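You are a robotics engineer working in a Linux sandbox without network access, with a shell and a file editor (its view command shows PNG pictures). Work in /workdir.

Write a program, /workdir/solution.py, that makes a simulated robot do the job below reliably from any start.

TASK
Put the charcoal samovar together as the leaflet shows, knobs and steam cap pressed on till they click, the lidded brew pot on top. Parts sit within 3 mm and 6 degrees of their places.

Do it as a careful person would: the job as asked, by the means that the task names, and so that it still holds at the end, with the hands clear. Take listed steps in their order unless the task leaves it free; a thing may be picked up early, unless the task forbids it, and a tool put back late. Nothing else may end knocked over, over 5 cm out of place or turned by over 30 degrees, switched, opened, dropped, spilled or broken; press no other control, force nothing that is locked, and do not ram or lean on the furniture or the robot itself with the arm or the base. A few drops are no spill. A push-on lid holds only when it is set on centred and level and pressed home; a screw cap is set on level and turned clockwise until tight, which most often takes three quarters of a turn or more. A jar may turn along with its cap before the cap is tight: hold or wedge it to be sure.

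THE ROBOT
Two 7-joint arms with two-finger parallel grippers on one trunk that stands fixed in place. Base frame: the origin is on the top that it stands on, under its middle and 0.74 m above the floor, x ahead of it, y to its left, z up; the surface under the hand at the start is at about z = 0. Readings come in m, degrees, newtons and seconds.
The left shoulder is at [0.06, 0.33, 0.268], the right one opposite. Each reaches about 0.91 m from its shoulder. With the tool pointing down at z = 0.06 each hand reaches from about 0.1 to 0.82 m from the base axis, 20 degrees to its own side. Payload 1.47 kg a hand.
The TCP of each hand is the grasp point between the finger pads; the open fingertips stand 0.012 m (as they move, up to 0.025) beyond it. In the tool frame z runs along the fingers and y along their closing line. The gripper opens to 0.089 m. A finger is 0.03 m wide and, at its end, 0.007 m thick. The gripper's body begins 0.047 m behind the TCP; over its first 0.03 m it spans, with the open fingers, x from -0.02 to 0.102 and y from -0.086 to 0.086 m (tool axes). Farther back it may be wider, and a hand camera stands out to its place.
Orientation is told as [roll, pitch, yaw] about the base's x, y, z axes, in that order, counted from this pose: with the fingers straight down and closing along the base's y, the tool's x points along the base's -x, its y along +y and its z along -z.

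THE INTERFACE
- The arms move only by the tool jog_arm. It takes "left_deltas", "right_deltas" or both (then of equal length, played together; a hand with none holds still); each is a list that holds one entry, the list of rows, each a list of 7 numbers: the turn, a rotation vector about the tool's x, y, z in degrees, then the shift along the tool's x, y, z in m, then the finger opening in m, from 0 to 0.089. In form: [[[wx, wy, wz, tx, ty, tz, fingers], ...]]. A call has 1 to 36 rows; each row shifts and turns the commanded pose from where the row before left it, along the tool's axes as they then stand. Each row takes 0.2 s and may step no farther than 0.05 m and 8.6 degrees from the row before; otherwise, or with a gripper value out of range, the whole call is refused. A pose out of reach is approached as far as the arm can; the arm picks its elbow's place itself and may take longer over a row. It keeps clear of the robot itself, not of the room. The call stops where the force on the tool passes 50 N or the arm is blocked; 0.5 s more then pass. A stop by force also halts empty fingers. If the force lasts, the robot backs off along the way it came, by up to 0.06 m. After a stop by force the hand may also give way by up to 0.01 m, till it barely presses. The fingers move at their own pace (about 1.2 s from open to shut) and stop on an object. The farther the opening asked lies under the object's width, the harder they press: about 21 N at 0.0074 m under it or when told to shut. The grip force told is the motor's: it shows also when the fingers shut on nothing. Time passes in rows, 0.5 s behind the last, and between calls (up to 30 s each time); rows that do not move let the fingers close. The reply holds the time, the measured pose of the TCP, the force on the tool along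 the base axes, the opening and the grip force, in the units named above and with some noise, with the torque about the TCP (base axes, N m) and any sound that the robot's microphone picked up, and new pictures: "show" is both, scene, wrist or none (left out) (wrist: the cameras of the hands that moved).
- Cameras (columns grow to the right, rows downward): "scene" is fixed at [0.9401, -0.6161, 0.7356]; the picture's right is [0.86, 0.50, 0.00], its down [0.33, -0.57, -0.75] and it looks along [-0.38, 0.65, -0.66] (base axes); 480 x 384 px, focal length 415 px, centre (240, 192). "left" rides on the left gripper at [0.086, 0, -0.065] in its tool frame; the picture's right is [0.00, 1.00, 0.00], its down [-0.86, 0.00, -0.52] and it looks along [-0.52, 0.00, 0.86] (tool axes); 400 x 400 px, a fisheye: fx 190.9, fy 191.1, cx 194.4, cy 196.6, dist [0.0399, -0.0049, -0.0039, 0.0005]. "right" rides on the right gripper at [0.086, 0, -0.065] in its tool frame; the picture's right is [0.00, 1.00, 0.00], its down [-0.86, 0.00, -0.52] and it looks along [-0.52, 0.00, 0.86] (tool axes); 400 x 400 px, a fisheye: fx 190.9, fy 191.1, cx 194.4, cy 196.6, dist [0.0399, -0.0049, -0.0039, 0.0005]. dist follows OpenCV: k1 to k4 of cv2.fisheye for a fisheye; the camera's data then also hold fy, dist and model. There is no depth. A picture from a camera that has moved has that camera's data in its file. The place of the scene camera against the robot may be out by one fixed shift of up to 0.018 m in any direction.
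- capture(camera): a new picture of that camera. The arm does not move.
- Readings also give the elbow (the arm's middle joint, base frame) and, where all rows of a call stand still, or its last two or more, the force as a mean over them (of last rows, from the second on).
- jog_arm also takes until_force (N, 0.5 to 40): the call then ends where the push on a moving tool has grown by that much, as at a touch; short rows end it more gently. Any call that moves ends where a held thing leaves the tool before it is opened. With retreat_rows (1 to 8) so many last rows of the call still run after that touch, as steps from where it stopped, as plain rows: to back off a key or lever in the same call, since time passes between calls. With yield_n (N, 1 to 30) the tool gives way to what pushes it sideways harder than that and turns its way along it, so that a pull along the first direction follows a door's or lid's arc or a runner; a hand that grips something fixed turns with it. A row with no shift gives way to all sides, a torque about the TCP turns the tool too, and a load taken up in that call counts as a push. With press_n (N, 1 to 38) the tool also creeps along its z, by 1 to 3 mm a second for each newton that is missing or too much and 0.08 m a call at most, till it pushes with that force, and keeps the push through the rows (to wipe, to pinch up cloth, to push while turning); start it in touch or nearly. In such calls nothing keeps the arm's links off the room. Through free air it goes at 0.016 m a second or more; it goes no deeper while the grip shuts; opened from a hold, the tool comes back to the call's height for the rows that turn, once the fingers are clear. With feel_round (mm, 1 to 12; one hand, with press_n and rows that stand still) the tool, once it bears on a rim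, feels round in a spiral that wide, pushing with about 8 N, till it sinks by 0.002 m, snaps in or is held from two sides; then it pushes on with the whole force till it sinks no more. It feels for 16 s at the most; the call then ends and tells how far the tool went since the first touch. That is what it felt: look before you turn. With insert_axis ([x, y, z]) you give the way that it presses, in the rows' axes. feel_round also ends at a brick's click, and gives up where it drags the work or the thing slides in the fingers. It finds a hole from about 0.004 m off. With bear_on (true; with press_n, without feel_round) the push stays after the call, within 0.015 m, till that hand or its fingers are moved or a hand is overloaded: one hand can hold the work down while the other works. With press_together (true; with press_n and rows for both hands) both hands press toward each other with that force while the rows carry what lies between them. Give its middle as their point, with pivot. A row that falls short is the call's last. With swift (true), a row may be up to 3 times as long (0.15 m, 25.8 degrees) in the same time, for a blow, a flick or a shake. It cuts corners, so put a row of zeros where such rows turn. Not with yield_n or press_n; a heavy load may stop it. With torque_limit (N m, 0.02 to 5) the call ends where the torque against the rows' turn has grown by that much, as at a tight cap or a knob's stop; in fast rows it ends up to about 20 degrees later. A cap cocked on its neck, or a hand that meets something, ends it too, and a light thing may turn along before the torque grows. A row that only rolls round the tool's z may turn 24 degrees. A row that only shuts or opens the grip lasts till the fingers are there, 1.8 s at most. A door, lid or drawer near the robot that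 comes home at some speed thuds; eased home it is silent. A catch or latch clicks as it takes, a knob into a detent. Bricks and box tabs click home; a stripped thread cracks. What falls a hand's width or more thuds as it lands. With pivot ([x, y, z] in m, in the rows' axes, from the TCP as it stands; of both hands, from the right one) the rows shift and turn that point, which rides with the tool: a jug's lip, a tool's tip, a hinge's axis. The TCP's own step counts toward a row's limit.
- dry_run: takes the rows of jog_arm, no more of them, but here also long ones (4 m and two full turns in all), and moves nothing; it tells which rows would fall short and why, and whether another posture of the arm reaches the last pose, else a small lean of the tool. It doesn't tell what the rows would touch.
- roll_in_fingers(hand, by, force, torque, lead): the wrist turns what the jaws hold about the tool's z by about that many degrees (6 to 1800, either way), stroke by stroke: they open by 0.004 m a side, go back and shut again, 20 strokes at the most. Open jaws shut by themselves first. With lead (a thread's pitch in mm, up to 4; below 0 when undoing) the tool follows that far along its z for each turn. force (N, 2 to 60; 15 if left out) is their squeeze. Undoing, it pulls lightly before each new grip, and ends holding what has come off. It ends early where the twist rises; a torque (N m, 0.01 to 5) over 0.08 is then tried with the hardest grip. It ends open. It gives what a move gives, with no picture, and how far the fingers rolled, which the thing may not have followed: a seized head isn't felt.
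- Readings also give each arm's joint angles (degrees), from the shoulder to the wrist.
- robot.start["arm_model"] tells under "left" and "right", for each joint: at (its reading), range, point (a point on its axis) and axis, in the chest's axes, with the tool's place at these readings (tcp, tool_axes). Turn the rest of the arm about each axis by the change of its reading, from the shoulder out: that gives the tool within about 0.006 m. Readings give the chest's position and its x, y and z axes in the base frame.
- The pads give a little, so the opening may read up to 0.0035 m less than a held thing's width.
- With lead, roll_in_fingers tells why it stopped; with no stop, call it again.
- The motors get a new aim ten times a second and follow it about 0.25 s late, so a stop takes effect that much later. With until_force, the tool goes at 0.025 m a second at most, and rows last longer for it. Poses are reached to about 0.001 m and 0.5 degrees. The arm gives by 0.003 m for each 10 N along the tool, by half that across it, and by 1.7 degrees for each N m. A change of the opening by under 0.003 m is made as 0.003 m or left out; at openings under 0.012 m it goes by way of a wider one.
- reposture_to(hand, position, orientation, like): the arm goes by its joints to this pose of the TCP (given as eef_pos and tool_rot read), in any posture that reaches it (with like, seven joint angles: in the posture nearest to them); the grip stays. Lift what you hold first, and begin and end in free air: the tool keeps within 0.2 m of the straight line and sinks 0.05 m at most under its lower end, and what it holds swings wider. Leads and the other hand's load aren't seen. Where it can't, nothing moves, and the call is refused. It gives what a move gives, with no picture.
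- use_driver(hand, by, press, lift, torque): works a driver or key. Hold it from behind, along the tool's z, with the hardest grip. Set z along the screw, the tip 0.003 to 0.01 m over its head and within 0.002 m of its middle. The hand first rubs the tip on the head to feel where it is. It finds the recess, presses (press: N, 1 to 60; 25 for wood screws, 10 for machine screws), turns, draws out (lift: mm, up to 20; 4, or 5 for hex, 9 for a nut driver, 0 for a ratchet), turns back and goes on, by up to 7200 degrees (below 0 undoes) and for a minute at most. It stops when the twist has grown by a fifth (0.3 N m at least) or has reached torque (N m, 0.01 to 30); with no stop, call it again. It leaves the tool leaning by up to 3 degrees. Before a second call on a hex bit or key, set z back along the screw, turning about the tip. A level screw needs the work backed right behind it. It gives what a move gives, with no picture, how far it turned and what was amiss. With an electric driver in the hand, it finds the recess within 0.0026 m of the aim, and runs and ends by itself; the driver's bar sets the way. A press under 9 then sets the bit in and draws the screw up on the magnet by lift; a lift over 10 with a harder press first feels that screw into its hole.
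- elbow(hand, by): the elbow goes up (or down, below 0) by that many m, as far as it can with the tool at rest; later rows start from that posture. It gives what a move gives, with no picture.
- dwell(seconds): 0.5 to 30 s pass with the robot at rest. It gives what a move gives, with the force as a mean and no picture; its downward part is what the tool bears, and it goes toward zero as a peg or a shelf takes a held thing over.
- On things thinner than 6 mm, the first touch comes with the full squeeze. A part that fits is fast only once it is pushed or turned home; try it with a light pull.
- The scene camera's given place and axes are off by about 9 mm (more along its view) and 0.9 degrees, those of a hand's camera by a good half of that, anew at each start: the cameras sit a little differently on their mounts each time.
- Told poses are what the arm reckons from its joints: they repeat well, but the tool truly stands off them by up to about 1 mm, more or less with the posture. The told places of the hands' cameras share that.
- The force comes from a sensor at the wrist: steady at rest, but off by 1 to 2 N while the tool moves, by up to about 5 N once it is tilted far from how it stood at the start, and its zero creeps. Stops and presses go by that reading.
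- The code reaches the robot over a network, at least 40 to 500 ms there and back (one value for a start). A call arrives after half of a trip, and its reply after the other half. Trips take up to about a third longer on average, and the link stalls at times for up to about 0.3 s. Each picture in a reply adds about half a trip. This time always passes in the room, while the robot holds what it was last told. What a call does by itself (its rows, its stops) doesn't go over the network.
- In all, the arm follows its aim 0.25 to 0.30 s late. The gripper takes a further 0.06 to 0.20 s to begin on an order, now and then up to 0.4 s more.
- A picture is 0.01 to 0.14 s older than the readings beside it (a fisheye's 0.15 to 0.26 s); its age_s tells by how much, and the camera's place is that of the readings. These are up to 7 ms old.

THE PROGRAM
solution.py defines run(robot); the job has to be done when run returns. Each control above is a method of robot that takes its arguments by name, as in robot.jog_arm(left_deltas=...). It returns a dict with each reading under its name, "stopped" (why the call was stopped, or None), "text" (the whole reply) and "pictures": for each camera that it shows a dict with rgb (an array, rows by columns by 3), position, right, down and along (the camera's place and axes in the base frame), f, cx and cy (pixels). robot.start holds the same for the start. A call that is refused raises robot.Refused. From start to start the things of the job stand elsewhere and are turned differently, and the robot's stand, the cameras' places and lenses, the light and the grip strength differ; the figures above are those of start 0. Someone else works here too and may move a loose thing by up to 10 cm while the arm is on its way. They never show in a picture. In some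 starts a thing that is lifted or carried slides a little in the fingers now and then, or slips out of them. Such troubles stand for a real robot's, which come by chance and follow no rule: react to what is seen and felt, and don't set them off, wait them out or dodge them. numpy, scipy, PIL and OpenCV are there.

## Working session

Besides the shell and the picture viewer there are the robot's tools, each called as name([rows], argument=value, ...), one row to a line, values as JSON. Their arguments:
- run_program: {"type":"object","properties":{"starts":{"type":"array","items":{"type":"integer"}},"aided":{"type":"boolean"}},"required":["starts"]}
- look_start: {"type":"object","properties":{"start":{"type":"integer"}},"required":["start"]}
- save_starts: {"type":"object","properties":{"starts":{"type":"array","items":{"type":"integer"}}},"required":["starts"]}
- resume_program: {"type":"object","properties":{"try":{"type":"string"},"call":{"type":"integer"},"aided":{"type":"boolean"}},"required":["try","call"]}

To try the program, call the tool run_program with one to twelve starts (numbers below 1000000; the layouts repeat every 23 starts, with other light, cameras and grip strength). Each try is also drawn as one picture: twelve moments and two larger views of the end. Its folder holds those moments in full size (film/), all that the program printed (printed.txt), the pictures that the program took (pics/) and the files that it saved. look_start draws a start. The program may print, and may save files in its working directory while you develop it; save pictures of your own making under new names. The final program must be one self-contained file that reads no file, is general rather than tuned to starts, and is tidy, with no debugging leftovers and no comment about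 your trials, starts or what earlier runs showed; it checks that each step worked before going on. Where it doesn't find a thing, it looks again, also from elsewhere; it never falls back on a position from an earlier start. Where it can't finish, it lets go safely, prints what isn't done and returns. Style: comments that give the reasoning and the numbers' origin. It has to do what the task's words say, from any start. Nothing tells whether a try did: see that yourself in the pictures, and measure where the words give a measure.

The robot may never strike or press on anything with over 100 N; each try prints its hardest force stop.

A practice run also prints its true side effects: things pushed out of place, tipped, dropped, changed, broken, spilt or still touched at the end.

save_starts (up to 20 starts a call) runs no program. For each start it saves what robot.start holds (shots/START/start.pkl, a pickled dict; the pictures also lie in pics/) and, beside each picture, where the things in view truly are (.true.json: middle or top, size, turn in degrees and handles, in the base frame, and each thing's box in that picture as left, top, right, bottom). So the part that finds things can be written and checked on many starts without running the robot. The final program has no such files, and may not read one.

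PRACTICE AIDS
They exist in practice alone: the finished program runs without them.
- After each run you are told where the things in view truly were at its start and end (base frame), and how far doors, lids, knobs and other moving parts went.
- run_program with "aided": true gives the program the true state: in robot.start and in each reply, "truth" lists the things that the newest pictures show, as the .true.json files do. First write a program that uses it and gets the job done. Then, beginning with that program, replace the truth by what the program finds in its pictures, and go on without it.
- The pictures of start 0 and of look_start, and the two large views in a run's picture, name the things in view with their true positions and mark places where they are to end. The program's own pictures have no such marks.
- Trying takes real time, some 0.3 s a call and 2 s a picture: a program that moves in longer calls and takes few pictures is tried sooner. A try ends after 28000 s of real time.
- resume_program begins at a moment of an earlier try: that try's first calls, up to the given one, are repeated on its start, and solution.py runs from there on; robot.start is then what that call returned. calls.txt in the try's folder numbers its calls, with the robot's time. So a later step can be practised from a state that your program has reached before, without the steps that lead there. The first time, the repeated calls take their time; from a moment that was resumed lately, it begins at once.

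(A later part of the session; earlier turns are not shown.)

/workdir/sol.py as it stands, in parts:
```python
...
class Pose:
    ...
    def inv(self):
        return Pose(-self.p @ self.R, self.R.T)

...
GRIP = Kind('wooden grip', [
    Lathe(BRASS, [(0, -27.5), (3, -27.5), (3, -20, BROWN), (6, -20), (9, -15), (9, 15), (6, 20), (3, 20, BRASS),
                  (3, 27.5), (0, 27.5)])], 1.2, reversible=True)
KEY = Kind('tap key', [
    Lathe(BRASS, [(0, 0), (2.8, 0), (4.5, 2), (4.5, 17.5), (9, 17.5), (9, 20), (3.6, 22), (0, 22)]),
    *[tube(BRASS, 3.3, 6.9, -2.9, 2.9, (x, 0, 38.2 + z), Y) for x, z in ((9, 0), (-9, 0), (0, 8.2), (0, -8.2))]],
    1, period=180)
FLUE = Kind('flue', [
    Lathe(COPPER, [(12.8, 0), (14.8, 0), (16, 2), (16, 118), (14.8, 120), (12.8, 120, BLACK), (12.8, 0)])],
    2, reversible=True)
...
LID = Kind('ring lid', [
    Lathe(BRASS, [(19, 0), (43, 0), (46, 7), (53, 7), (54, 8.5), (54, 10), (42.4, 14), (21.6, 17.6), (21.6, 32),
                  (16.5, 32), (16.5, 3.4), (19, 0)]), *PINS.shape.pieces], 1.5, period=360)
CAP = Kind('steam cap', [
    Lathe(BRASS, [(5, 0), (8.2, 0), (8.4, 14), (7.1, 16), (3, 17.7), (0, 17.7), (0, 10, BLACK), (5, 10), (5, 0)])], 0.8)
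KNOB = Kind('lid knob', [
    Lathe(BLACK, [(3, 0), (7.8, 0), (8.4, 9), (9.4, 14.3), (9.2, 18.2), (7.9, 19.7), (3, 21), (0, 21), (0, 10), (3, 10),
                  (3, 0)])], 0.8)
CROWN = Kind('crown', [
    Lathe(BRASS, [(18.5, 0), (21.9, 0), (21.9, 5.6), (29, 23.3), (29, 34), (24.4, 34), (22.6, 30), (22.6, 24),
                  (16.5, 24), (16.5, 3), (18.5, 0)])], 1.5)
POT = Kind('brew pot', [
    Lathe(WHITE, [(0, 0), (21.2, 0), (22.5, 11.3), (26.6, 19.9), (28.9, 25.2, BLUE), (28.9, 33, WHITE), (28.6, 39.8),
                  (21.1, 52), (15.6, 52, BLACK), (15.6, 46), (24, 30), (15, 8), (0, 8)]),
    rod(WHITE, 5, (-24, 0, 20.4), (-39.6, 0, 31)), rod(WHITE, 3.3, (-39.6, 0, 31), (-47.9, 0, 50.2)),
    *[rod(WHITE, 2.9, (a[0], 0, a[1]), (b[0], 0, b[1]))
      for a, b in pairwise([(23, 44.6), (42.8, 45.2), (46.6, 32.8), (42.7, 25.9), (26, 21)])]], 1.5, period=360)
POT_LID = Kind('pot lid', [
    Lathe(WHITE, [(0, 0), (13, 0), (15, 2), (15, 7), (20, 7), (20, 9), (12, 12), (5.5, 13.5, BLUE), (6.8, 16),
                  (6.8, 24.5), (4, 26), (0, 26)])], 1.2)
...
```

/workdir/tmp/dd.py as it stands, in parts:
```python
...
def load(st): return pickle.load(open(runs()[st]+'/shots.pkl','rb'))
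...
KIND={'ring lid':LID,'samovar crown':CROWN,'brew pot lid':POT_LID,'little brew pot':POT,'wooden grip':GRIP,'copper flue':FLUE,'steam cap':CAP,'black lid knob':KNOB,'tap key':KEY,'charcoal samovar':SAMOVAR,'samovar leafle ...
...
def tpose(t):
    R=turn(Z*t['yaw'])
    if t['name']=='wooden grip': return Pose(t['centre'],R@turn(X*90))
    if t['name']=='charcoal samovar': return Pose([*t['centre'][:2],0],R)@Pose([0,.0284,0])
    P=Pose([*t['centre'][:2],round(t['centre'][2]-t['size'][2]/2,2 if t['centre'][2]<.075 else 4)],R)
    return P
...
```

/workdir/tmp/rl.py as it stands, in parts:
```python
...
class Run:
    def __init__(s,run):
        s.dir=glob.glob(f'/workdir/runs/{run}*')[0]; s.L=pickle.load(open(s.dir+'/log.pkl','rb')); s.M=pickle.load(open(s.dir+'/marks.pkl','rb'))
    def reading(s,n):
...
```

run_program(starts=[49,38,28,46], aided=true)

```text
start 49: the program ran to its end; ended at 1276 s after 629 calls; force stops 0; side effects: none; picture: runs/022_start49/film.png
truly, at the start (base frame, m): charcoal samovar middle [0.631, -0.026, 0.075], turned 144.0 degrees; copper flue middle [0.524, -0.297, 0.07], turned -178.0 degrees; ring lid middle [0.401, 0.155, 0.026], turned 11.0 degrees; tap key middle [0.656, -0.414, 0.037], turned 5.0 degrees; wooden grip middle [0.578, -0.31, 0.019], turned -136.0 degrees; wooden grip middle [0.593, -0.206, 0.019], turned -151.0 degrees; samovar crown middle [0.494, 0.294, 0.027], turned 149.0 degrees; little brew pot middle [0.648, 0.197, 0.036], turned 27.0 degrees; brew pot lid middle [0.417, 0.347, 0.023], turned 178.0 degrees; black lid knob middle [0.574, -0.445, 0.011], turned -167.0 degrees; black lid knob middle [0.665, -0.309, 0.021], turned -89.0 degrees; steam cap middle [0.362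, -0.255, 0.009], turned -173.0 degrees; samovar leaflet middle [0.192, -0.014, 0.133], turned 82.0 degrees; polishing board middle [0.54, -0.315, 0.015], turned 90.0 degrees
truly, at the end (base frame, m): charcoal samovar middle [0.631, -0.026, 0.075], turned 144.0 degrees; ring lid middle [0.615, -0.048, 0.159], turned 144.0 degrees; tap key middle [0.667, 0.022, 0.099], turned -36.0 degrees; wooden grip middle [0.686, -0.099, 0.126], turned 144.0 degrees; wooden grip middle [0.543, 0.003, 0.126], turned 144.0 degrees; samovar crown middle [0.615, -0.048, 0.192], turned -173.0 degrees; little brew pot middle [0.615, -0.048, 0.225], turned 144.0 degrees; brew pot lid middle [0.614, -0.047, 0.257], turned 38.0 degrees; black lid knob middle [0.648, -0.072, 0.167], turned 55.0 degrees; black lid knob middle [0.583, -0.025, 0.167], turned 145.0 degrees; steam cap middle [0.592, -0.081, 0.165], turned 51.0 degrees; gilt-rimmed glass middle [0.338, 0.535, 0.051], turned 90.0 degrees; glass holder middle [0.422, 0.508, 0.038], turned 90.0 degrees; gilt-rimmed glass middle [0.338, 0.655, 0.051], turned 90.0 degrees; glass board middle [0.38, 0.57, 0.005], turned 90.0 degrees; glass holder middle [0.422, 0.628, 0.038], turned 90.0 degrees
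]] d[-0.7  0.8  0. ] yaw-0.1
[ 542  1092s]     touch 3 short by [-0.3  0.5  8.1] F [-0.7 -0.3  0.9]
[ 549  1106s]   track True [[0.6, 2330.27], [0.57, 290.27]] d[-0.4  0.6  0. ] yaw-0.0
[ 549  1106s]   sits True [ 0.8 -0.5  0.2] deg 0.4 d[-0.8  0.6  0.2] tilt 0.4/0
[ 549  1106s] DONE crown cpu 122
[ 549  1106s] -- step 9 brew pot
[ 561  1139s] examine brew pot [647.3 198.1  36. ] merit 0.79 d[-0.7  1.1  0. ] yaw0.4
[ 561  1139s] plan brew pot seat left cost 0.3 lean 0 0 w 58.0 open 78 70 gcost 0.11
[ 569  1157s]   rest share 0.65 moved [-0.1  0.8 -0.1] [ 0.4 -0.2  0.3] d[0.2 0.6 0.1] tilt 0.3/0 yaw-0.9
[ 570  1159s]   taken w 58.1 grip 20.7 hover d[0.5 0.2 0. ] yaw-0.6
[ 574  1167s]   load share 0.67 moved [-1.1 -0.4 -0.7] [-0.1  0.2 -0.2] d[-1.7  0.4  1. ] tilt 0.1/0 yaw0.1
[ 574  1167s]   track True [[0.6, 952.77], [0.56, 60.31]] d[-0.6  0.6  0. ] yaw0.0
[ 576  1171s]   load share 0.67 moved [-0.1  0.3  0.2] [ 0.1  0.1 -0.1] d[-2.3  0.5  0.9] tilt 0.2/0 yaw-0.4
[ 576  1171s]   track True [[0.6, 914.21], [0.52, 64.72]] d[-0.7  0.7  0. ] yaw-0.1
[ 580  1178s]     touch 3 short by [ 0.2 -0.3  8.6] F [-0.2 -0.3  0.9]
[ 587  1193s]   track True [[0.59, 2120.12], [0.52, 217.75]] d[-0.6  0.5  0. ] yaw-0.2
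[ 587  1193s]   sits True [-0.5 -1.   0.1] deg 0.4 d[-1.   1.1  0.1] tilt 0.2/0 yaw-0.2
[ 587  1193s] DONE brew pot cpu 130
[ 587  1193s] -- step 10 pot lid
[ 598  1216s] examine pot lid [415.3 347.7  23. ] merit 0.76 d[-1.7  0.7  0. ]
[ 598  1216s] plan pot lid seat left cost 0.3 lean 10 10 w 13.6 open 34 26 gcost 0.00
[ 606  1230s]   rest share 0.65 moved [ 0.   0.5 -0. ] [-0.2 -0.1  0. ] d[-1.2  0.   0. ] tilt 0.3/0
[ 607  1232s]   taken w 13.9 grip 21.1 hover d[-0.9  0.5  0. ]
[ 611  1241s]   load share 0.37 moved [0.5 0.2 2.1] [-0.1 -0.1  0. ] d[ 0.6  1.1 -1.6] tilt 0.5/0
[ 611  1241s]   track True [[0.62, 1365.56], [0.46, 86.4]] d[-1.   0.4  0. ] yaw-0.2
[ 614  1245s]   load share 0.44 moved [0. 0. 0.] [0. 0. 0.] d[ 1.1  0.2 -2. ] tilt 0.2/1
[ 614  1245s]   track True [[0.59, 1301.3], [0.49, 93.99]] d[-1.1  0.5  0. ] yaw-0.1
[ 618  1253s]     touch 3 short by [0.1 0.1 5.9] F [-1.2 -0.3  1.2]
[ 627  1268s]   track True [[0.49, 2783.2], [0.47, 196.83]] d[-1.   0.6  0. ] yaw-0.1
[ 627  1268s]   sits True [ 1.3  1.3 -0. ] deg 0.4 d[-1.2 -0.1 -0. ] tilt 0.4/0
[ 627  1268s] DONE pot lid cpu 139
[ 629  1276s] END {'jog_arm': array([355. , 864.3, 848.5]), 'reposture_to': array([129. , 359.1, 427.9]), 'capture': array([145. ,  89.7,   0. ])} pictures 145 cpu 139

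start 38: the program ran to its end; ended at 1126 s after 532 calls; force stops 0; side effects: none; picture: runs/022_start38/film.png
truly, at the start (base frame, m): charcoal samovar middle [0.616, -0.033, 0.075], turned -19.0 degrees; copper flue middle [0.608, -0.377, 0.07], turned -8.0 degrees; ring lid middle [0.392, 0.12, 0.024], turned 30.0 degrees; tap key middle [0.568, -0.272, 0.037], turned -34.0 degrees; wooden grip middle [0.572, -0.211, 0.019], turned 71.0 degrees; wooden grip middle [0.382, -0.377, 0.009], turned 162.0 degrees; samovar crown middle [0.503, 0.366, 0.024], turned -39.0 degrees; little brew pot middle [0.647, 0.154, 0.036], turned -145.0 degrees; brew pot lid middle [0.382, 0.231, 0.018], turned -94.0 degrees; black lid knob middle [0.508, -0.414, 0.021], turned 117.0 degrees; black lid knob middle [0.685, -0.378, 0.021], turned 12.0 degrees; steam cap middle [0.419, -0.265, 0.019], turned 162.0 degrees; samovar leaflet middle [0.196, -0.037, 0.133], turned 91.0 degrees; polishing board middle [0.546, -0.316, 0.015], turned 93.0 degrees; drying board middle [0.54, 0.235, 0.005], turned 90.0 degrees
truly, at the end (base frame, m): charcoal samovar middle [0.616, -0.033, 0.075], turned -19.0 degrees; ring lid middle [0.626, -0.006, 0.159], turned -19.0 degrees; tap key middle [0.597, -0.089, 0.099], turned 162.0 degrees; wooden grip middle [0.709, -0.034, 0.126], turned -18.0 degrees; wooden grip middle [0.542, 0.023, 0.126], turned -19.0 degrees; samovar crown middle [0.625, -0.007, 0.192], turned 29.0 degrees; little brew pot middle [0.625, -0.007, 0.225], turned -19.0 degrees; brew pot lid middle [0.626, -0.007, 0.257], turned 171.0 degrees; black lid knob middle [0.588, 0.007, 0.167], turned -82.0 degrees; black lid knob middle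 [0.663, -0.019, 0.167], turned 34.0 degrees; steam cap middle [0.639, 0.032, 0.165], turned 61.0 degrees; gilt-rimmed glass middle [0.338, 0.535, 0.051], turned 90.0 degrees; glass holder middle [0.422, 0.508, 0.038], turned 90.0 degrees; gilt-rimmed glass middle [0.338, 0.655, 0.051], turned 90.0 degrees; glass board middle [0.38, 0.57, 0.005], turned 90.0 degrees; glass holder middle [0.422, 0.628, 0.038], turned 90.0 degrees
 0. ] yaw0.3
[ 449   934s]     touch 3 short by [ 0.3 -0.2  8.2] F [-0.8 -0.1 -0.8]
[ 456   947s]   track True [[0.62, 2153.16], [0.64, 288.88]] d[-0.5 -1.   0. ] yaw0.2
[ 456   947s]   sits True [ 0.1 -0.3  0.5] deg 0.6 d[ 0.1 -0.6  0.5] tilt 0.6/0
[ 456   947s] DONE crown cpu 102
[ 456   947s] -- step 9 brew pot
[ 468   981s] examine brew pot [645.4 152.8  36. ] merit 0.78 d[-1.6 -1.2  0. ] yaw0.3
[ 468   981s] plan brew pot seat left cost 0.0 lean 0 0 w 58.0 open 78 70 gcost 0.00
[ 476   999s]   rest share 0.72 moved [-0.4 -0.7 -0.1] [-0.2 -0.3 -0.1] d[-0.8 -1.3  0.1] tilt 0.4/0 yaw0.1
[ 477  1001s]   taken w 56.1 grip 27.7 hover d[-1.3 -0.9  0. ] yaw0.4
[ 481  1010s]   load share 0.43 moved [0.4 0.9 0.1] [ 0.6  0.2 -0.9] d[ 0.2 -0.5  0.4] tilt 0.6/0 yaw0.8
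[ 481  1010s]   track True [[0.6, 954.88], [0.71, 60.13]] d[-0.8 -1.   0. ] yaw0.4
[ 483  1014s]   load share 0.66 moved [ 0.3  0.8 -0.6] [0.1 0.  1.1] d[ 0.5 -1.6  0.6] tilt 0.2/0 yaw0.1
[ 483  1014s]   track True [[0.62, 932.94], [0.72, 66.34]] d[-0.8 -1.2  0. ] yaw0.4
[ 487  1022s]     touch 3 short by [ 0.1 -0.   8.7] F [-1.   0.3 -0.1]
[ 494  1036s]   track True [[0.63, 2032.28], [0.6, 248.84]] d[-0.4 -0.8  0. ] yaw0.2
[ 494  1036s]   sits True [ 0.2 -0.   0.4] deg 0.6 d[ 0.3 -1.5  0.4] tilt 0.3/0 yaw0.4
[ 494  1036s] DONE brew pot cpu 110
[ 494  1036s] -- step 10 pot lid
[ 505  1062s] examine pot lid [381.6 229.7  17.9] merit 0.77 d[-0.4 -1.3 -0.1] tilt 28.8/28
[ 505  1062s] plan pot lid seat left cost 1.2 lean 25 20 w 13.6 open 34 26 gcost 0.21
[ 513  1083s]   rest share 0.37 moved [ 0.6  0.3 -0.1] [-0.2  0.1  0. ] d[-0.3 -0.8  0.1] tilt 28.6/29
[ 514  1085s]   taken w 13.6 grip 28.0 hover d[-1.  -0.5 -0.1] tilt 28.8/29
[ 518  1094s]   load share 0.34 moved [0. 0. 0.] [0. 0. 0.] d[-2.  -0.7 -0.5] tilt 0.0/1
[ 518  1094s]   track True [[0.68, 1606.26], [0.63, 95.5]] d[-1.  -1.4  0. ] yaw0.2
[ 521  1099s]   load share 0.33 moved [0. 0. 0.] [0. 0. 0.] d[-1.8  0.  -0.7] tilt 0.5/1
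[ 521  1099s]   track True [[0.68, 1584.81], [0.63, 103.54]] d[-1.1 -1.2  0. ] yaw0.3
[ 524  1106s]     touch 3 short by [-0.1  0.2  7.9] F [-0.3  0.3  0.2]
[ 531  1119s]   track True [[0.63, 2630.21], [0.56, 185.84]] d[-0.4 -1.4  0. ] yaw0.0
[ 531  1119s]   sits True [ 0.5 -0.2  0.7] deg 0.2 d[-0.1 -1.4  0.7] tilt 0.2/0
[ 531  1119s] DONE pot lid cpu 123
[ 532  1126s] END {'reposture_to': array([108. , 309.5, 376.9]), 'capture': array([122. ,  84.3,   0. ]), 'jog_arm': array([302. , 720.2, 749.2])} pictures 122 cpu 123

start 28: the program ran to its end; ended at 1427 s after 614 calls; force stops 0; side effects: none; picture: runs/022_start28/film.png
truly, at the start (base frame, m): charcoal samovar middle [0.56, 0.062, 0.075], turned -21.0 degrees; copper flue middle [0.628, -0.117, 0.07], turned -1.0 degrees; ring lid middle [0.483, 0.269, 0.026], turned 180.0 degrees; tap key middle [0.628, -0.342, 0.037], turned -152.0 degrees; wooden grip middle [0.545, -0.224, 0.019], turned -137.0 degrees; wooden grip middle [0.435, -0.187, 0.019], turned -104.0 degrees; samovar crown middle [0.596, 0.424, 0.027], turned -171.0 degrees; little brew pot middle [0.67, 0.262, 0.036], turned -115.0 degrees; brew pot lid middle [0.685, 0.425, 0.023], turned -60.0 degrees; black lid knob middle [0.55, -0.075, 0.011], turned 0.0 degrees; black lid knob middle [0.493, -0.297, 0.021], turned 51.0 degrees; steam cap middle [0.405, -0.342, 0.019], turned 18.0 degrees; samovar leaflet middle [0.216, -0.008, 0.133], turned 100.0 degrees; drying board middle [0.555, 0.326, 0.005], turned 88.0 degrees; polishing board middle [0.537, -0.232, 0.015], turned 92.0 degrees
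truly, at the end (base frame, m): charcoal samovar middle [0.56, 0.062, 0.075], turned -21.0 degrees; ring lid middle [0.57, 0.088, 0.159], turned -21.0 degrees; tap key middle [0.538, 0.007, 0.099], turned 159.0 degrees; wooden grip middle [0.652, 0.056, 0.126], turned 159.0 degrees; wooden grip middle [0.488, 0.121, 0.126], turned -21.0 degrees; samovar crown middle [0.57, 0.088, 0.192], turned -120.0 degrees; little brew pot middle [0.569, 0.088, 0.225], turned -22.0 degrees; brew pot lid middle [0.57, 0.087, 0.257], turned -28.0 degrees; black lid knob middle [0.607, 0.073, 0.167], turned 23.0 degrees; steam cap middle [0.585, 0.125, 0.165], turned -144.0 degrees; gilt-rimmed glass middle [0.338, 0.635, 0.051], turned 90.0 degrees; glass holder middle [0.422, 0.608, 0.038], turned 90.0 degrees; glass board middle [0.38, 0.67, 0.005], turned 90.0 degrees; gilt-rimmed glass middle [0.338, 0.755, 0.051], turned 90.0 degrees; glass holder middle [0.422, 0.728, 0.038], turned 90.0 degrees; drying board middle [0.555, 0.326, 0.005], turned 88.0 degrees
.94], [0.57, 82.13]] d[ 0.8 -0.7  0. ] yaw-0.4
[ 528  1225s]     touch 3 short by [-0.2  0.3  8. ] F [-0.1  0.   0. ]
[ 535  1236s]   track True [[0.58, 2418.54], [0.52, 264.27]] d[ 0.7 -0.7  0. ] yaw-0.3
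[ 535  1236s]   sits True [ 0.1  0.  -0.1] deg 0.3 d[ 0.9 -1.1 -0.1] tilt 0.3/0
[ 535  1236s] DONE crown cpu 112
[ 535  1236s] -- step 9 brew pot
[ 547  1272s] examine brew pot [669.6 260.1  36. ] merit 0.77 d[-0.4 -1.9  0. ] yaw-0.1
[ 547  1272s] plan brew pot seat left cost 0.0 lean 0 0 w 58.0 open 78 70 gcost 0.00
[ 558  1299s]   rest share 0.76 moved [ 0.1 -0.1 -0.1] [ 0.  -0.3  0.2] d[ 0.5 -2.3  0.1] tilt 0.3/0 yaw0.1
[ 559  1302s]   taken w 56.0 grip 27.4 hover d[ 0.6 -2.2  0. ] yaw0.4
[ 563  1310s]   load share 0.55 moved [-0.8  1.  -0.9] [0.4 0.4 0.4] d[ 2.  -1.4  0.8] tilt 0.4/1 yaw0.2
[ 563  1310s]   track True [[0.61, 1114.46], [0.57, 98.1]] d[ 0.5 -0.8  0. ] yaw-0.3
[ 566  1316s]   load share 0.63 moved [-0.1  0.1  1. ] [-0.2  0.  -0.7] d[ 1.4 -1.3 -0. ] tilt 0.3/1 yaw0.9
[ 566  1316s]   track True [[0.59, 973.13], [0.6, 96.65]] d[ 0.3 -0.5  0. ] yaw-0.3
[ 570  1325s]     touch 3 short by [-0.1  0.   8. ] F [-0.6 -0.5 -0.2]
[ 577  1337s]   track True [[0.58, 2187.53], [0.48, 203.04]] d[ 1.  -0.7  0. ] yaw-0.3
[ 577  1337s]   sits True [-1.1 -0.9  0.3] deg 0.6 d[ 0.8 -1.5  0.3] tilt 0.1/0 yaw-0.3
[ 577  1337s] DONE brew pot cpu 120
[ 577  1337s] -- step 10 pot lid
[ 588  1366s] examine pot lid [685.8 423.4  23. ] merit 0.75 d[ 0.8 -1.6  0. ]
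[ 588  1366s] plan pot lid seat left cost 0.0 lean 0 0 w 13.6 open 34 26 gcost 0.00
[ 596  1384s]   rest share 0.74 moved [ 0.1  0.  -0. ] [-0.  -0.1  0. ] d[ 0.7 -1.8  0. ]
[ 597  1387s]   taken w 13.6 grip 28.1 hover d[ 0.7 -1.6  0. ]
[ 601  1396s]   load share 0.51 moved [0.4 0.4 0.1] [-0.2  0.3 -0. ] d[ 1.2 -1.2 -0.6] tilt 0.9/1
[ 601  1396s]   track True [[0.64, 1164.56], [0.5, 55.59]] d[ 1.2 -0.7  0. ] yaw-0.5
[ 603  1399s]   load share 0.53 moved [0. 0. 0.] [0. 0. 0.] d[ 1.1 -1.8 -1. ] tilt 0.4/1
[ 603  1399s]   track True [[0.65, 1162.62], [0.55, 60.81]] d[ 1.  -0.6  0. ] yaw-0.5
[ 606  1407s]     touch 3 short by [ 0.3 -0.5  7.7] F [-0.5 -0.2 -0.2]
[ 613  1420s]   track True [[0.62, 2791.03], [0.48, 172.51]] d[ 0.9 -0.6  0. ] yaw-0.3
[ 613  1420s]   sits True [0.4 0.2 0.2] deg 0.1 d[ 0.2 -0.5  0.2]
[ 613  1420s] DONE pot lid cpu 128
[ 614  1427s] END {'reposture_to': array([120. , 364.4, 432.6]), 'capture': array([134. , 117.8,   0. ]), 'jog_arm': array([360. , 978.7, 994. ])} pictures 134 cpu 128

start 46: the program ran to its end; ended at 1212 s after 607 calls; force stops 0; side effects: none; picture: runs/022_start46/film.png
truly, at the start (base frame, m): charcoal samovar middle [0.453, 0.019, 0.075], turned -123.0 degrees; copper flue middle [0.606, -0.314, 0.07], turned 4.0 degrees; ring lid middle [0.46, 0.258, 0.026], turned 89.0 degrees; tap key middle [0.574, -0.394, 0.037], turned 97.0 degrees; wooden grip middle [0.564, -0.259, 0.019], turned -47.0 degrees; wooden grip middle [0.48, -0.22, 0.019], turned -1.0 degrees; samovar crown middle [0.554, 0.363, 0.027], turned 83.0 degrees; little brew pot middle [0.67, 0.244, 0.036], turned -33.0 degrees; brew pot lid middle [0.663, 0.376, 0.023], turned 161.0 degrees; black lid knob middle [0.705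, -0.214, 0.009], turned -91.0 degrees; black lid knob middle [0.433, -0.327, 0.021], turned 120.0 degrees; steam cap middle [0.611, -0.363, 0.019], turned 179.0 degrees; samovar leaflet middle [0.2, -0.03, 0.133], turned 92.0 degrees; polishing board middle [0.546, -0.29, 0.015], turned 98.0 degrees
truly, at the end (base frame, m): charcoal samovar middle [0.454, 0.02, 0.075], turned -123.0 degrees; ring lid middle [0.477, 0.004, 0.159], turned -124.0 degrees; tap key middle [0.404, 0.053, 0.099], turned -123.0 degrees; wooden grip middle [0.525, 0.079, 0.126], turned 57.0 degrees; wooden grip middle [0.43, -0.069, 0.126], turned -123.0 degrees; samovar crown middle [0.477, 0.004, 0.192], turned -13.0 degrees; little brew pot middle [0.478, 0.005, 0.225], turned -125.0 degrees; brew pot lid middle [0.478, 0.004, 0.257], turned -63.0 degrees; black lid knob middle [0.5, 0.037, 0.167], turned 94.0 degrees; black lid knob middle [0.455, -0.029, 0.167], turned -90.0 degrees; steam cap middle [0.51, -0.018, 0.165], turned 139.0 degrees; gilt-rimmed glass middle [0.338, 0.585, 0.051], turned 90.0 degrees; glass holder middle [0.422, 0.558, 0.038], turned 90.0 degrees; glass board middle [0.38, 0.62, 0.005], turned 90.0 degrees; gilt-rimmed glass middle [0.338, 0.705, 0.051], turned 90.0 degrees; glass holder middle [0.422, 0.678, 0.038], turned 90.0 degrees
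/1
[ 521  1043s]   track True [[0.59, 915.78], [0.62, 90.48]] d[ 0.8 -0.5  0. ] yaw-0.2
[ 525  1051s]     touch 3 short by [-0.8 -0.2  7.5] F [-0.5 -0.2  0.4]
[ 532  1062s]   track True [[0.56, 2320.46], [0.57, 253.75]] d[ 0.4 -0.4  0. ] yaw-0.1
[ 532  1062s]   sits True [ 0.9  0.1 -0. ] deg 0.2 d[ 1.2 -0.8 -0. ] tilt 0.2/0
[ 532  1062s] DONE crown cpu 110
[ 532  1062s] -- step 9 brew pot
[ 542  1084s] examine brew pot [671.1 243.3  36. ] merit 0.72 d[ 1.1 -0.7 -0. ] yaw-0.4
[ 542  1084s] plan brew pot seat left cost 0.0 lean 0 0 w 58.0 open 78 70 gcost 0.00
[ 548  1096s]   rest share 0.77 moved [ 0.5  0.1 -0.1] [ 0.2 -0.1  0.1] d[ 1.7 -0.3  0.1] yaw-0.4
[ 549  1098s]   taken w 55.9 grip 27.3 hover d[ 1.3  0.2 -0. ] yaw-0.2
[ 553  1105s]   load share 0.66 moved [ 0.2 -0.8 -0.5] [-0.1 -0.  -0.4] d[ 0.6 -1.3 -0. ] yaw0.5
[ 553  1105s]   track True [[0.54, 913.95], [0.55, 62.74]] d[ 0.9 -0.2  0. ] yaw0.0
[ 555  1108s]   load share 0.73 moved [0. 0. 0.] [0. 0. 0.] d[ 0.1 -1.2  0.4] yaw-0.0
[ 555  1108s]   track True [[0.52, 903.01], [0.6, 65.67]] d[ 0.9 -0.1  0. ] yaw-0.1
[ 559  1115s]     touch 3 short by [-0.1  0.4  8.7] F [-0.6  0.6  0.1]
[ 566  1125s]   track True [[0.59, 2132.79], [0.46, 215.18]] d[ 0.8 -0.5  0. ] yaw-0.3
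[ 566  1125s]   sits True [-1.1 -0.1  0.2] deg 0.7 d[ 1.  -1.1  0.2] tilt 0.4/0 yaw0.5
[ 566  1125s] DONE brew pot cpu 118
[ 566  1125s] -- step 10 pot lid
[ 577  1153s] examine pot lid [663.7 376.3  23. ] merit 0.78 d[ 0.7  0.3 -0. ]
[ 577  1153s] plan pot lid seat left cost 0.0 lean 0 0 w 13.6 open 34 26 gcost 0.00
[ 588  1172s]   rest share 0.63 moved [-0.  -0.6 -0. ] [0.3 0.1 0. ] d[-0.2  0.   0. ] tilt 0.3/0
[ 589  1174s]   taken w 13.9 grip 27.7 hover d[-0.2  0.  -0. ]
[ 593  1185s]   load share 0.47 moved [0. 0. 0.] [0. 0. 0.] d[1.  0.8 0.1] tilt 0.2/1
[ 593  1185s]   track True [[0.64, 1237.07], [0.6, 78.49]] d[0.4 0.4 0. ] yaw-0.1
[ 596  1189s]   load share 0.47 moved [0. 0. 0.] [0. 0. 0.] d[ 1.3  1.2 -0.3] tilt 0.1/1
[ 596  1189s]   track True [[0.62, 1211.16], [0.54, 71.7]] d[0.5 0.3 0. ] yaw-0.1
[ 599  1195s]     touch 3 short by [ 0.2 -0.   8.1] F [-0.5  0.1  0.1]
[ 606  1206s]   track True [[0.61, 2695.65], [0.44, 176.56]] d[ 0.7 -0.5  0. ] yaw-0.1
[ 606  1206s]   sits True [0.5 0.9 0.6] deg 0.9 d[ 1.4 -0.9  0.6] tilt 0.9/0
[ 606  1206s] DONE pot lid cpu 126
[ 607  1212s] END {'reposture_to': array([118. , 316. , 376.9]), 'capture': array([134. ,  83.6,   0. ]), 'jog_arm': array([355. , 825.2, 835.3])} pictures 134 cpu 126
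```

```bash
cd /workdir && cat > tmp/sm.sh <<'EOF'
#!/bin/bash
# short account of runs: only what is out of the ordinary
for d in "$@"; do echo "== $d"; grep -E "Trying|Giving|HEARD|SOUGHT|REFOUND|REVIEW|ASIDE|sits False|track False|touch 8|Traceback|Error|no click|not clear|END|harness" $d/printed.txt | cut -c1-150 | awk '/HEARD snap/{n++; next} {print} END{print "snaps", n}'; done
EOF
chmod +x tmp/sm.sh; tmp/sm.sh runs/022_start*
```

```text
== runs/022_start28
[ 104   240s] plan wooden grip ASIDE tilt 90 right cost 1.9 lean 1 0 w 55.0 open 75 67 gcost 1.60
[ 355   822s] plan lid knob ASIDE tilt 119 right cost 1.5 lean 12 30 w 17.2 open 37 29 gcost 0.50
[ 388   929s] plan lid knob ASIDE tilt 14 right cost 1.8 lean 41 25 w 19.6 open 40 32 gcost 0.40
[ 614  1427s] END {'reposture_to': array([120. , 364.4, 432.6]), 'capture': array([134. , 117.8,   0. ]), 'jog_arm': array([360. , 978.7, 994. ])} pic
snaps 3
== runs/022_start38
Trying again: the wooden grip cannot be put down the way it is held.
[ 532  1126s] END {'reposture_to': array([108. , 309.5, 376.9]), 'capture': array([122. ,  84.3,   0. ]), 'jog_arm': array([302. , 720.2, 749.2])} pic
snaps 3
== runs/022_start46
Trying again: the wooden grip cannot be put down the way it is held.
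[ 106   227s]     touch 8 short by [-0.1 -0.5  8.6] F [-0.7 -0.5  0.9]
[ 154   322s]     touch 8 short by [ 0.2 -1.4  7.9] F [-3.1 -1.3  2.8]
[ 394   793s] plan lid knob ASIDE tilt 85 right cost 0.3 lean 11 5 w 19.6 open 40 32 gcost 0.11
[ 424   870s] plan lid knob ASIDE tilt 14 right cost 2.1 lean 46 25 w 19.6 open 40 32 gcost 0.77
[ 607  1212s] END {'reposture_to': array([118. , 316. , 376.9]), 'capture': array([134. ,  83.6,   0. ]), 'jog_arm': array([355. , 825.2, 835.3])} pic
snaps 3
== runs/022_start49
[ 125   248s] plan wooden grip ASIDE tilt 90 right cost 0.8 lean 19 20 w 18.000000000000004 open 38 30 gcost 0.21
[ 176   353s]     touch 8 short by [ 0.8 -0.7 11.1] F [ 0.2 -1.6 -0.3]
[ 177   355s]     touch 8 short by [ 0.3 -0.7  8.9] F [ 0.8 -1.8  0.7]
[ 322   637s] plan steam cap ASIDE tilt 119 right cost 1.5 lean 40 20 w 16.8 open 37 29 gcost 0.30
[ 353   719s] plan steam cap ASIDE tilt 25 right cost 3.2 lean 45 24 w 16.8 open 37 29 gcost 0.50
[ 629  1276s] END {'jog_arm': array([355. , 864.3, 848.5]), 'reposture_to': array([129. , 359.1, 427.9]), 'capture': array([145. ,  89.7,   0. ])} pic
snaps 3
```

View /workdir/runs/022_start28/film.png

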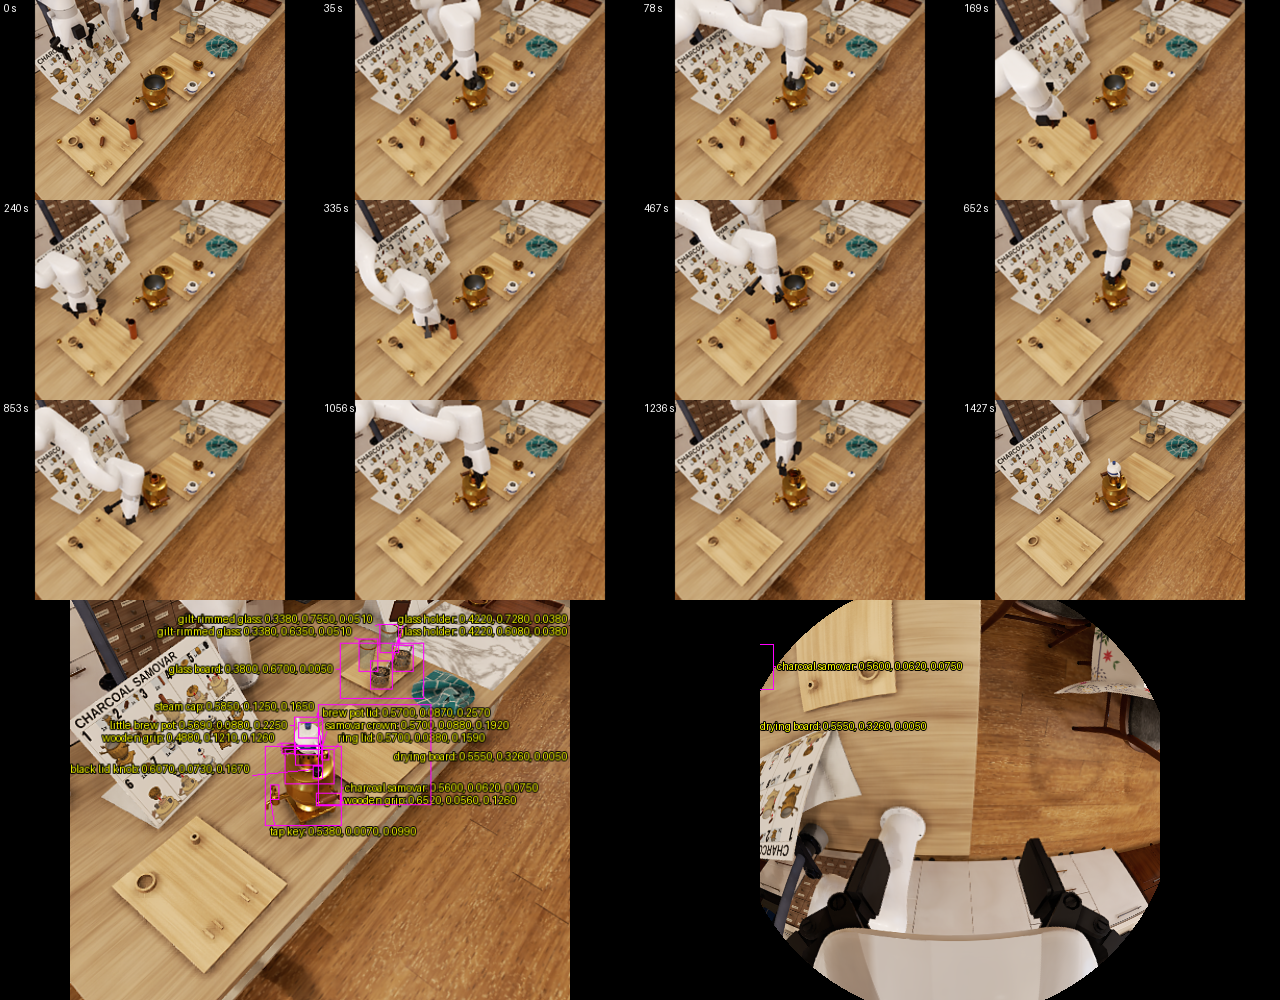

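```bash
cd /workdir && for r in 022_start38 022_start46 021_start36; do grep -B6 -A7 "cannot be put down" runs/$r/printed.txt | cut -c1-170; echo; done; grep -B12 -A3 "touch 8" runs/022_start46/printed.txt | cut -c1-170 | tail -22
```

```text
[  86   182s] DONE wooden grip cpu 40
[  86   182s] -- step 1 wooden grip
[  97   212s] examine wooden grip [ 381.7 -376.5    9.1] merit 0.60 d[-0.3  0.5  0.1] yaw0.3 tilt -0.3
[  97   212s] plan wooden grip seat right cost 4.4 lean 20 20 w 18.000000000000004 open 24 30 gcost 0.74
[ 106   235s]   rest share 0.52 moved [-0.3  0.1  0. ] [-0.   0.7  0. ] d[-0.6  0.4  0.2] yaw-0.1 tilt 0.3
[ 107   237s]   taken w 17.6 grip 27.9 hover d[-0.7  0.8  0.1] yaw-0.2 tilt -0.3
Trying again: the wooden grip cannot be put down the way it is held.
[ 111   248s]   load share 0.43 moved [0. 0. 0.] [0. 0. 0.] d[-0.4  1.  -0.1] yaw0.6 tilt 0.3
[ 113   254s]     touch 3 short by [0.  0.  7.8] F [ 0.1 -0.2  0.3]
[ 115   257s]   put aside [ 518.6 -237.4   18.8] tilt 90
[ 115   257s] -- step 1 wooden grip
[ 128   287s] examine wooden grip [ 518.8 -236.8   19. ] merit 0.68 d[-0.2  1.2  0. ] yaw-1.2 tilt -0.3
[ 128   287s] plan wooden grip seat right cost 0.3 lean 0 15 w 18.000000000000004 open 38 30 gcost 0.00
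[ 136   304s]   rest share 0.48 moved [ 0.4 -0.   0. ] [ 0.   0.6 -0. ] d[-0.7  0.4  0. ] yaw0.2 tilt 0.1

[  46    68s]    steam cap [ 610.7 -363.3   19.5] tilt 5 yaw -9
[  46    68s] -- step 0 wooden grip
[  57   119s] examine wooden grip [ 480.3 -220.    19.1] merit 0.61 d[0.3 0.  0.1] yaw-0.5 tilt -0.3
[  57   119s] plan wooden grip seat right cost 3.3 lean 10 10 w 18.000000000000004 open 24 30 gcost 0.21
[  65   137s]   rest share 0.46 moved [-0.1  0.3 -0. ] [-0.1  0.  -0. ] d[0.1 0.4 0.1] yaw-0.1 tilt -0.4
[  66   139s]   taken w 17.7 grip 27.9 hover d[0.9 0.2 0.1] yaw0.0 tilt -0.3
Trying again: the wooden grip cannot be put down the way it is held.
[  70   150s]   load share 0.55 moved [-0.1  0.4 -0.2] [-0.1  0.7 -0. ] d[-0.2  0.9 -0.1] yaw-0.1 tilt 0.9
[  72   155s]     touch 3 short by [0.1 0.6 8.2] F [0.  0.2 0.8]
[  74   158s]   put aside [ 492.5 -293.8   19.2] tilt 90
[  74   158s] -- step 0 wooden grip
[  87   185s] examine wooden grip [ 492.8 -294.3   19. ] merit 0.63 d[ 0.8 -0.3  0. ] yaw0.6 tilt -0.2
[  87   185s] plan wooden grip seat right cost 0.5 lean 0 15 w 18.000000000000004 open 38 30 gcost 0.00
[  95   204s]   rest share 0.32 moved [-0.2  0.2  0. ] [-0.   0.1  0. ] d[-0.6  0.5  0. ] yaw-0.1 tilt -0.2

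[  76   172s]   put aside [524.9 155.6  19.9] tilt 90
[  76   172s] -- step 0 wooden grip
[  90   205s] examine wooden grip [525.3 156.5  19. ] merit 0.62 d[ 1.3 -0.5  0. ] yaw-1.2 tilt -0.1
[  90   205s] plan wooden grip seat left cost 2.8 lean 20 20 w 18.000000000000004 open 38 25 gcost 0.21
[  98   224s]   rest share 0.44 moved [-0.2 -0.3  0.1] [ 0.1  0.2 -0. ] d[ 0.7 -0.8 -0. ] yaw-0.0 tilt 0.0
[  99   226s]   taken w 17.5 grip 23.1 hover d[ 0.8 -1.   0. ] yaw0.4 tilt -0.1
Trying again: the wooden grip cannot be put down the way it is held.
[ 103   239s]   load share 0.22 moved [0. 0. 0.] [0. 0. 0.] d[ 0.1  0.3 -0.2] yaw0.3 tilt -0.1
[ 105   244s]     touch 3 short by [0.6 0.4 8.1] F [-0.4  0.2  0.5]
[ 107   247s]   put aside [554.6 154.2  19.1] tilt 90
[ 107   247s] -- step 0 wooden grip
[ 120   278s] examine wooden grip [555.5 154.7  19.2] merit 0.66 d[0.5 0.7 0.2] yaw-1.1 tilt -0.7
[ 120   278s] plan wooden grip seat right cost 1.1 lean 11 10 w 18.000000000000004 open 38 25 gcost 0.10
[ 130   302s]   rest share 0.55 moved [-0.1  0.2 -0. ] [-0.   0.1 -0. ] d[ 0.6 -0.7  0.2] yaw0.4 tilt -0.8

[ 102   220s]   load share 0.66 moved [0. 0. 0.] [0. 0. 0.] d[ 0.4  0.2 -0.4] yaw0.1 tilt -0.3
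[ 102   220s]   track True [[0.61, 1128.35], [0.58, 230.48]] d[1.5 1.6 0. ] yaw0.3
[ 105   225s]     touch 3 short by [ 0.3 -0.6 12.2] F [-0.8 -1.2  0.5]
[ 106   227s]     touch 8 short by [-0.1 -0.5  8.6] F [-0.7 -0.5  0.9]
[ 117   247s]   track True [[0.55, 1431.09], [0.55, 272.7]] d[0.1 0.5 0. ] yaw0.1
[ 117   247s]   sits True [0.5 0.1 1.2] deg 0.2 d[-0.1  0.7  0.8] yaw-0.0 tilt -0.2
[ 117   247s] DONE wooden grip cpu 42
[ 117   247s] -- step 1 wooden grip
[ 129   276s] examine wooden grip [ 563.1 -257.8   19. ] merit 0.54 d[0.1 0.2 0. ] yaw-1.1 tilt -0.1
[ 129   276s] plan wooden grip seat right cost 3.8 lean 30 30 w 18.000000000000004 open 38 30 gcost 0.50
[ 137   295s]   rest share 0.42 moved [-1.   0.2  0.6] [-0.1 -0.2  0. ] d[-1.1 -1.8  0. ] yaw0.0 tilt -0.2
[ 138   297s]   taken w 17.7 grip 27.5 hover d[-0.4 -0.9  0. ] yaw0.2 tilt -0.1
[ 142   304s]   load share 0.42 moved [0.1 0.3 0.1] [-0.1  0.3  0.1] d[ 1.8 -0.4 -0.5] yaw-0.2 tilt 0.5
[ 142   304s]   track True [[0.61, 1286.87], [0.56, 261.94]] d[0.2 0.3 0. ] yaw-0.1
[ 144   308s]   load share 0.42 moved [0. 0. 0.] [0. 0. 0.] d[ 2.7 -1.1 -0.4] yaw0.4 tilt -0.5
[ 144   308s]   track True [[0.57, 1084.85], [0.6, 138.13]] d[-0.1  0.5  0. ] yaw0.1
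[ 148   313s]     touch 3 short by [ 0.3 -0.5 18.2] F [0.5 0.1 1.1]
[ 153   320s]     touch 3 short by [-0.2 -0.5 14.4] F [-0.3  1.   1.2]
[ 154   322s]     touch 8 short by [ 0.2 -1.4  7.9] F [-3.1 -1.3  2.8]
[ 165   340s]   track True [[0.61, 1609.64], [0.49, 269.41]] d[-0.9  0.3  0. ] yaw-0.5
[ 165   340s]   sits True [-0.7 -1.6  0.1] deg 0.2 d[-0.6  0.5 -0.3] yaw-0.5 tilt -0.2
[ 165   340s] DONE wooden grip cpu 47
```

```bash
cd /workdir && cat > tmp/acc.py <<'EOF'
"""true error of the placed parts in the samovar frame, from the aided logs (mean over pictures after the part was placed)"""
from rl import *
PL={GRIP:[(88,0,126),(-88,0,126)],KEY:[(0,-88,99)],FLUE:[(0,0,126)],LID:[(0,0,159)],CAP:[(0,40,165)],KNOB:[(40,0,167),(-40,0,167)],CROWN:[(0,0,192)],POT:[(0,0,225)],POT_LID:[(0,0,257)]}
for run in sys.argv[1:]:
    L=pickle.load(open(glob.glob(f'runs/{run}*')[0]+'/log.pkl','rb')); last={}
    for name,a,r in L:
        if name!='capture' or isinstance(r,str): continue
        T=r.get('truth') or []; s=[u for u in T if u['name']=='charcoal samovar']
        if not s: continue
        S=tpose(s[0])
        for u in T:
            k=KIND.get(u['name'])
            if k in PL:
                c=S.inv(np.array(u['centre']))*1e3
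                for i,p in enumerate(PL[k]):
                    if np.linalg.norm(c-p)<8: last[(list(PL).index(k),i)]=(k,c-p,(u['yaw']-s[0]['yaw']+90)%180-90,u.get('tilt'))
    print(run,' | '.join(f"{k.name[-4:]} {np.linalg.norm(d):.1f}"+(f" y{y:.0f}" if k.period or k is GRIP else '')+(f" t{t}" if t else '') for _,(k,d,y,t) in sorted(last.items())))
EOF
./py tmp/acc.py 016_start44 017_start39 019_start53 019_start25 021_start36 022_start49 022_start38 022_start28 022_start46; grep -h "sits" runs/01[679]*/printed.txt runs/02[12]*/printed.txt | wc -l; for k in "ring lid" "DONE crown" "DONE brew" "DONE pot" "DONE tap"; do echo $k; grep -h -B1 "${k/ring/DONE ring}" runs/01[679]*/printed.txt runs/02[12]*/printed.txt | grep sits | cut -c15-; done
```

```text
016_start44 grip 1.9 y1 t9 | grip 0.8 y0 t9 |  key 0.7 y1 | flue 0.1 t180 |  lid 1.1 y1 |  cap 1.2 | knob 1.2 | knob 1.2 | rown 1.4 |  pot 1.0 y1 |  lid 0.9
017_start39 grip 1.3 y0 t9 | grip 0.8 y0 t27 |  key 0.4 y0 | flue 1.0 t180 |  lid 1.1 y1 |  cap 1.9 | knob 2.7 | knob 0.2 | rown 1.1 |  pot 1.8 y1 |  lid 1.8
019_start53 grip 0.4 y0 t99 | grip 1.0 y0 t63 |  key 0.5 y2 | flue 0.7 |  lid 1.0 y1 |  cap 0.4 | knob 1.5 | knob 1.1 | rown 0.7 |  pot 0.7 y2 |  lid 1.0
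019_start25 grip 0.3 y0 t9 | grip 1.1 y-1 t9 |  key 0.7 y-1 | flue 0.5 |  lid 0.5 y2 |  cap 1.5 | knob 1.0 | knob 2.0 | rown 0.5 |  pot 1.3 y1 |  lid 0.5
021_start36 grip 0.8 y0 t9 | grip 1.1 y0 t135 |  key 1.0 y0 | flue 0.6 |  lid 1.5 y0 |  cap 0.7 | knob 1.5 | knob 1.6 | rown 0.8 |  pot 2.2 y0 |  lid 2.7
022_start49 grip 0.3 y0 t9 | grip 1.8 y0 t9 |  key 1.0 y0 | flue 0.3 |  lid 1.2 y0 |  cap 1.3 | knob 1.2 | knob 1.4 | rown 1.2 |  pot 1.2 y0 |  lid 2.0
022_start38 grip 1.0 y1 t9 | grip 0.5 y0 t99 |  key 0.5 y1 | flue 0.3 |  lid 0.8 y0 |  cap 0.8 | knob 0.2 | knob 0.6 | rown 0.9 |  pot 0.9 y0 |  lid 1.1
022_start28 grip 1.0 y0 t9 | grip 1.0 y0 t9 |  key 0.9 y0 | flue 0.5 |  lid 0.5 y0 |  cap 1.0 | knob 1.3 | knob 0.9 | rown 0.5 |  pot 1.3 y-1 |  lid 1.5
022_start46 grip 0.3 y0 t9 | grip 1.0 y0 t8 |  key 0.5 y0 | flue 0.5 |  lid 1.0 y-1 |  cap 1.6 | knob 1.0 | knob 1.1 | rown 1.0 |  pot 0.5 y-2 |  lid 0.6
79
ring lid
  sits True [ 0.8  0.5 -0. ] deg 1.5 d[-0.5  0.1 -0. ] tilt 0.3/0 yaw2.0
  sits True [-0.7  0.6  0. ] deg 0.7 d[ 1.  -0.5  0. ] tilt 0.4/0 yaw1.2
  sits True [-0.6 -0.4  0. ] deg 1.6 d[ 0.1 -0.4  0. ] tilt 0.2/0 yaw0.2
  sits True [0.9 0.8 0.3] deg 1.2 d[-0.1  0.1  0.3] tilt 0.2/0 yaw0.4
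  sits True [ 0.2 -0.1  0.2] deg 1.9 d[ 0.2 -0.7  0.2] tilt 0.2/0 yaw1.2
  sits True [-0.1  0.7 -0.1] deg 0.5 d[ 0.9 -0.4 -0.1] tilt 0.4/0 yaw0.5
  sits True [ 0.1 -0.9  0.4] deg 0.6 d[ 0.7 -1.3  0.4] tilt 0.5/0 yaw-1.8
  sits True [0.4 0.  0.3] deg 0.5 d[-1.  -1.   0.3] tilt 0.4/0 yaw-0.0
  sits True [-0.1  0.3 -0.1] deg 1.8 d[ 0.6 -0.4 -0.1] yaw-1.9
  sits True [-0.5 -0.5  0.6] deg 0.8 d[0.7 0.7 0.6] tilt 0.7/0 yaw0.5
DONE crown
  sits True [-0.3 -0.9 -0.6] deg 0.7 d[-0.9  1.9 -0.6] tilt 0.7/0
  sits True [-0.2 -0.   0.3] deg 0.3 d[-0.6  1.   0.3] tilt 0.3/0
  sits True [ 0.6 -0.2  0.2] deg 0.4 d[-0.4  0.   0.2] tilt 0.4/0
  sits True [-0.5  0.3  0.1] deg 0.8 d[0.4 0.3 0.1] tilt 0.8/0
  sits True [-0.6  1.5 -0.3] deg 0.4 d[ 0.2  0.  -0.3] tilt 0.4/0
  sits True [ 0.1  0.  -0.1] deg 0.3 d[ 0.9 -1.1 -0.1] tilt 0.3/0
  sits True [ 0.1 -0.3  0.5] deg 0.6 d[ 0.1 -0.6  0.5] tilt 0.6/0
  sits True [ 0.9  0.1 -0. ] deg 0.2 d[ 1.2 -0.8 -0. ] tilt 0.2/0
  sits True [ 0.8 -0.5  0.2] deg 0.4 d[-0.8  0.6  0.2] tilt 0.4/0
DONE brew
  sits True [0.7 0.2 0.2] deg 0.9 d[-1.2  1.8  0.2] tilt 0.5/0 yaw1.0
  sits True [-0.5 -0.4  0.7] deg 0.1 d[-1.1  0.1  0.7] tilt 0.1/0 yaw-0.5
  sits True [-0.2  0.2  0.3] deg 0.3 d[-1.1 -0.   0.3] tilt 0.3/0 yaw0.1
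  sits True [ 1.3 -0.4  0.6] deg 1.1 d[-0.6 -0.3  0.6] tilt 0.4/0 yaw0.3
  sits True [ 0.9 -0.7 -0.3] deg 0.4 d[ 0.9 -0.2 -0.3] tilt 0.4/0 yaw-0.6
  sits True [-1.1 -0.9  0.3] deg 0.6 d[ 0.8 -1.5  0.3] tilt 0.1/0 yaw-0.3
  sits True [ 0.2 -0.   0.4] deg 0.6 d[ 0.3 -1.5  0.4] tilt 0.3/0 yaw0.4
  sits True [-1.1 -0.1  0.2] deg 0.7 d[ 1.  -1.1  0.2] tilt 0.4/0 yaw0.5
  sits True [-0.5 -1.   0.1] deg 0.4 d[-1.   1.1  0.1] tilt 0.2/0 yaw-0.2
DONE pot
  sits True [0.6 0.1 0.9] deg 0.0 d[-0.7  0.6  0.9]
  sits True [0.5 1.  0.2] deg 0.5 d[-0.1 -0.1  0.2] tilt 0.5/0
  sits True [-0.2  0.5  0.4] deg 0.1 d[-0.2 -0.6  0.4] tilt 0.1/0
  sits True [-0.6 -0.1  1.1] deg 0.8 d[ 0.3 -0.1  1.1] tilt 0.8/0
  sits True [ 0.4  1.  -0.2] deg 0.3 d[ 0.7 -0.5 -0.2] tilt 0.3/0
  sits True [0.4 0.2 0.2] deg 0.1 d[ 0.2 -0.5  0.2]
  sits True [ 0.5 -0.2  0.7] deg 0.2 d[-0.1 -1.4  0.7] tilt 0.2/0
  sits True [0.5 0.9 0.6] deg 0.9 d[ 1.4 -0.9  0.6] tilt 0.9/0
  sits True [ 1.3  1.3 -0. ] deg 0.4 d[-1.2 -0.1 -0. ] tilt 0.4/0
DONE tap
  sits True [ 0.2 -0.5 -0. ] deg 2.4 d[ 0.1 -0.6  0.1] tilt 2.4/0 yaw-0.7
  sits True [-0.9  0.6 -1. ] deg 2.5 d[ 1.3 -0.4 -0.9] tilt 2.4/0 yaw0.4
  sits True [ 0.2  0.7 -0.4] deg 1.7 d[-0.  -0.2 -0.3] tilt 0.9/0 yaw-0.8
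  sits True [-0.1  0.  -0.3] deg 2.0 d[-1.  -0.7 -0.1] tilt 1.8/0 yaw-1.0
  sits True [ 0.  -0.2 -1. ] deg 2.2 d[ 1.  -0.1 -0.8] tilt 2.1/0 yaw-0.3
  sits True [ 0.2 -0.1 -0.2] deg 2.1 d[ 0.4 -1.  -0. ] tilt 2.1/0 yaw-0.6
  sits True [-0.2 -0.2 -0.7] deg 0.5 d[ 0.2 -0.2 -0.5] tilt 0.5/0 yaw-0.4
  sits True [ 0.2  0.7 -0.9] deg 0.6 d[-0.3  1.3 -0.8] tilt 0.6/0 yaw-0.5
  sits True [-0.5 -0.2  0. ] deg 1.1 d[0.7 0.9 0.2] tilt 1.0/0 yaw0.2
  sits True [ 0.2 -0.8 -0.3] deg 1.9 d[ 1.2  1.2 -0.2] tilt 1.8/0 yaw0.5
```

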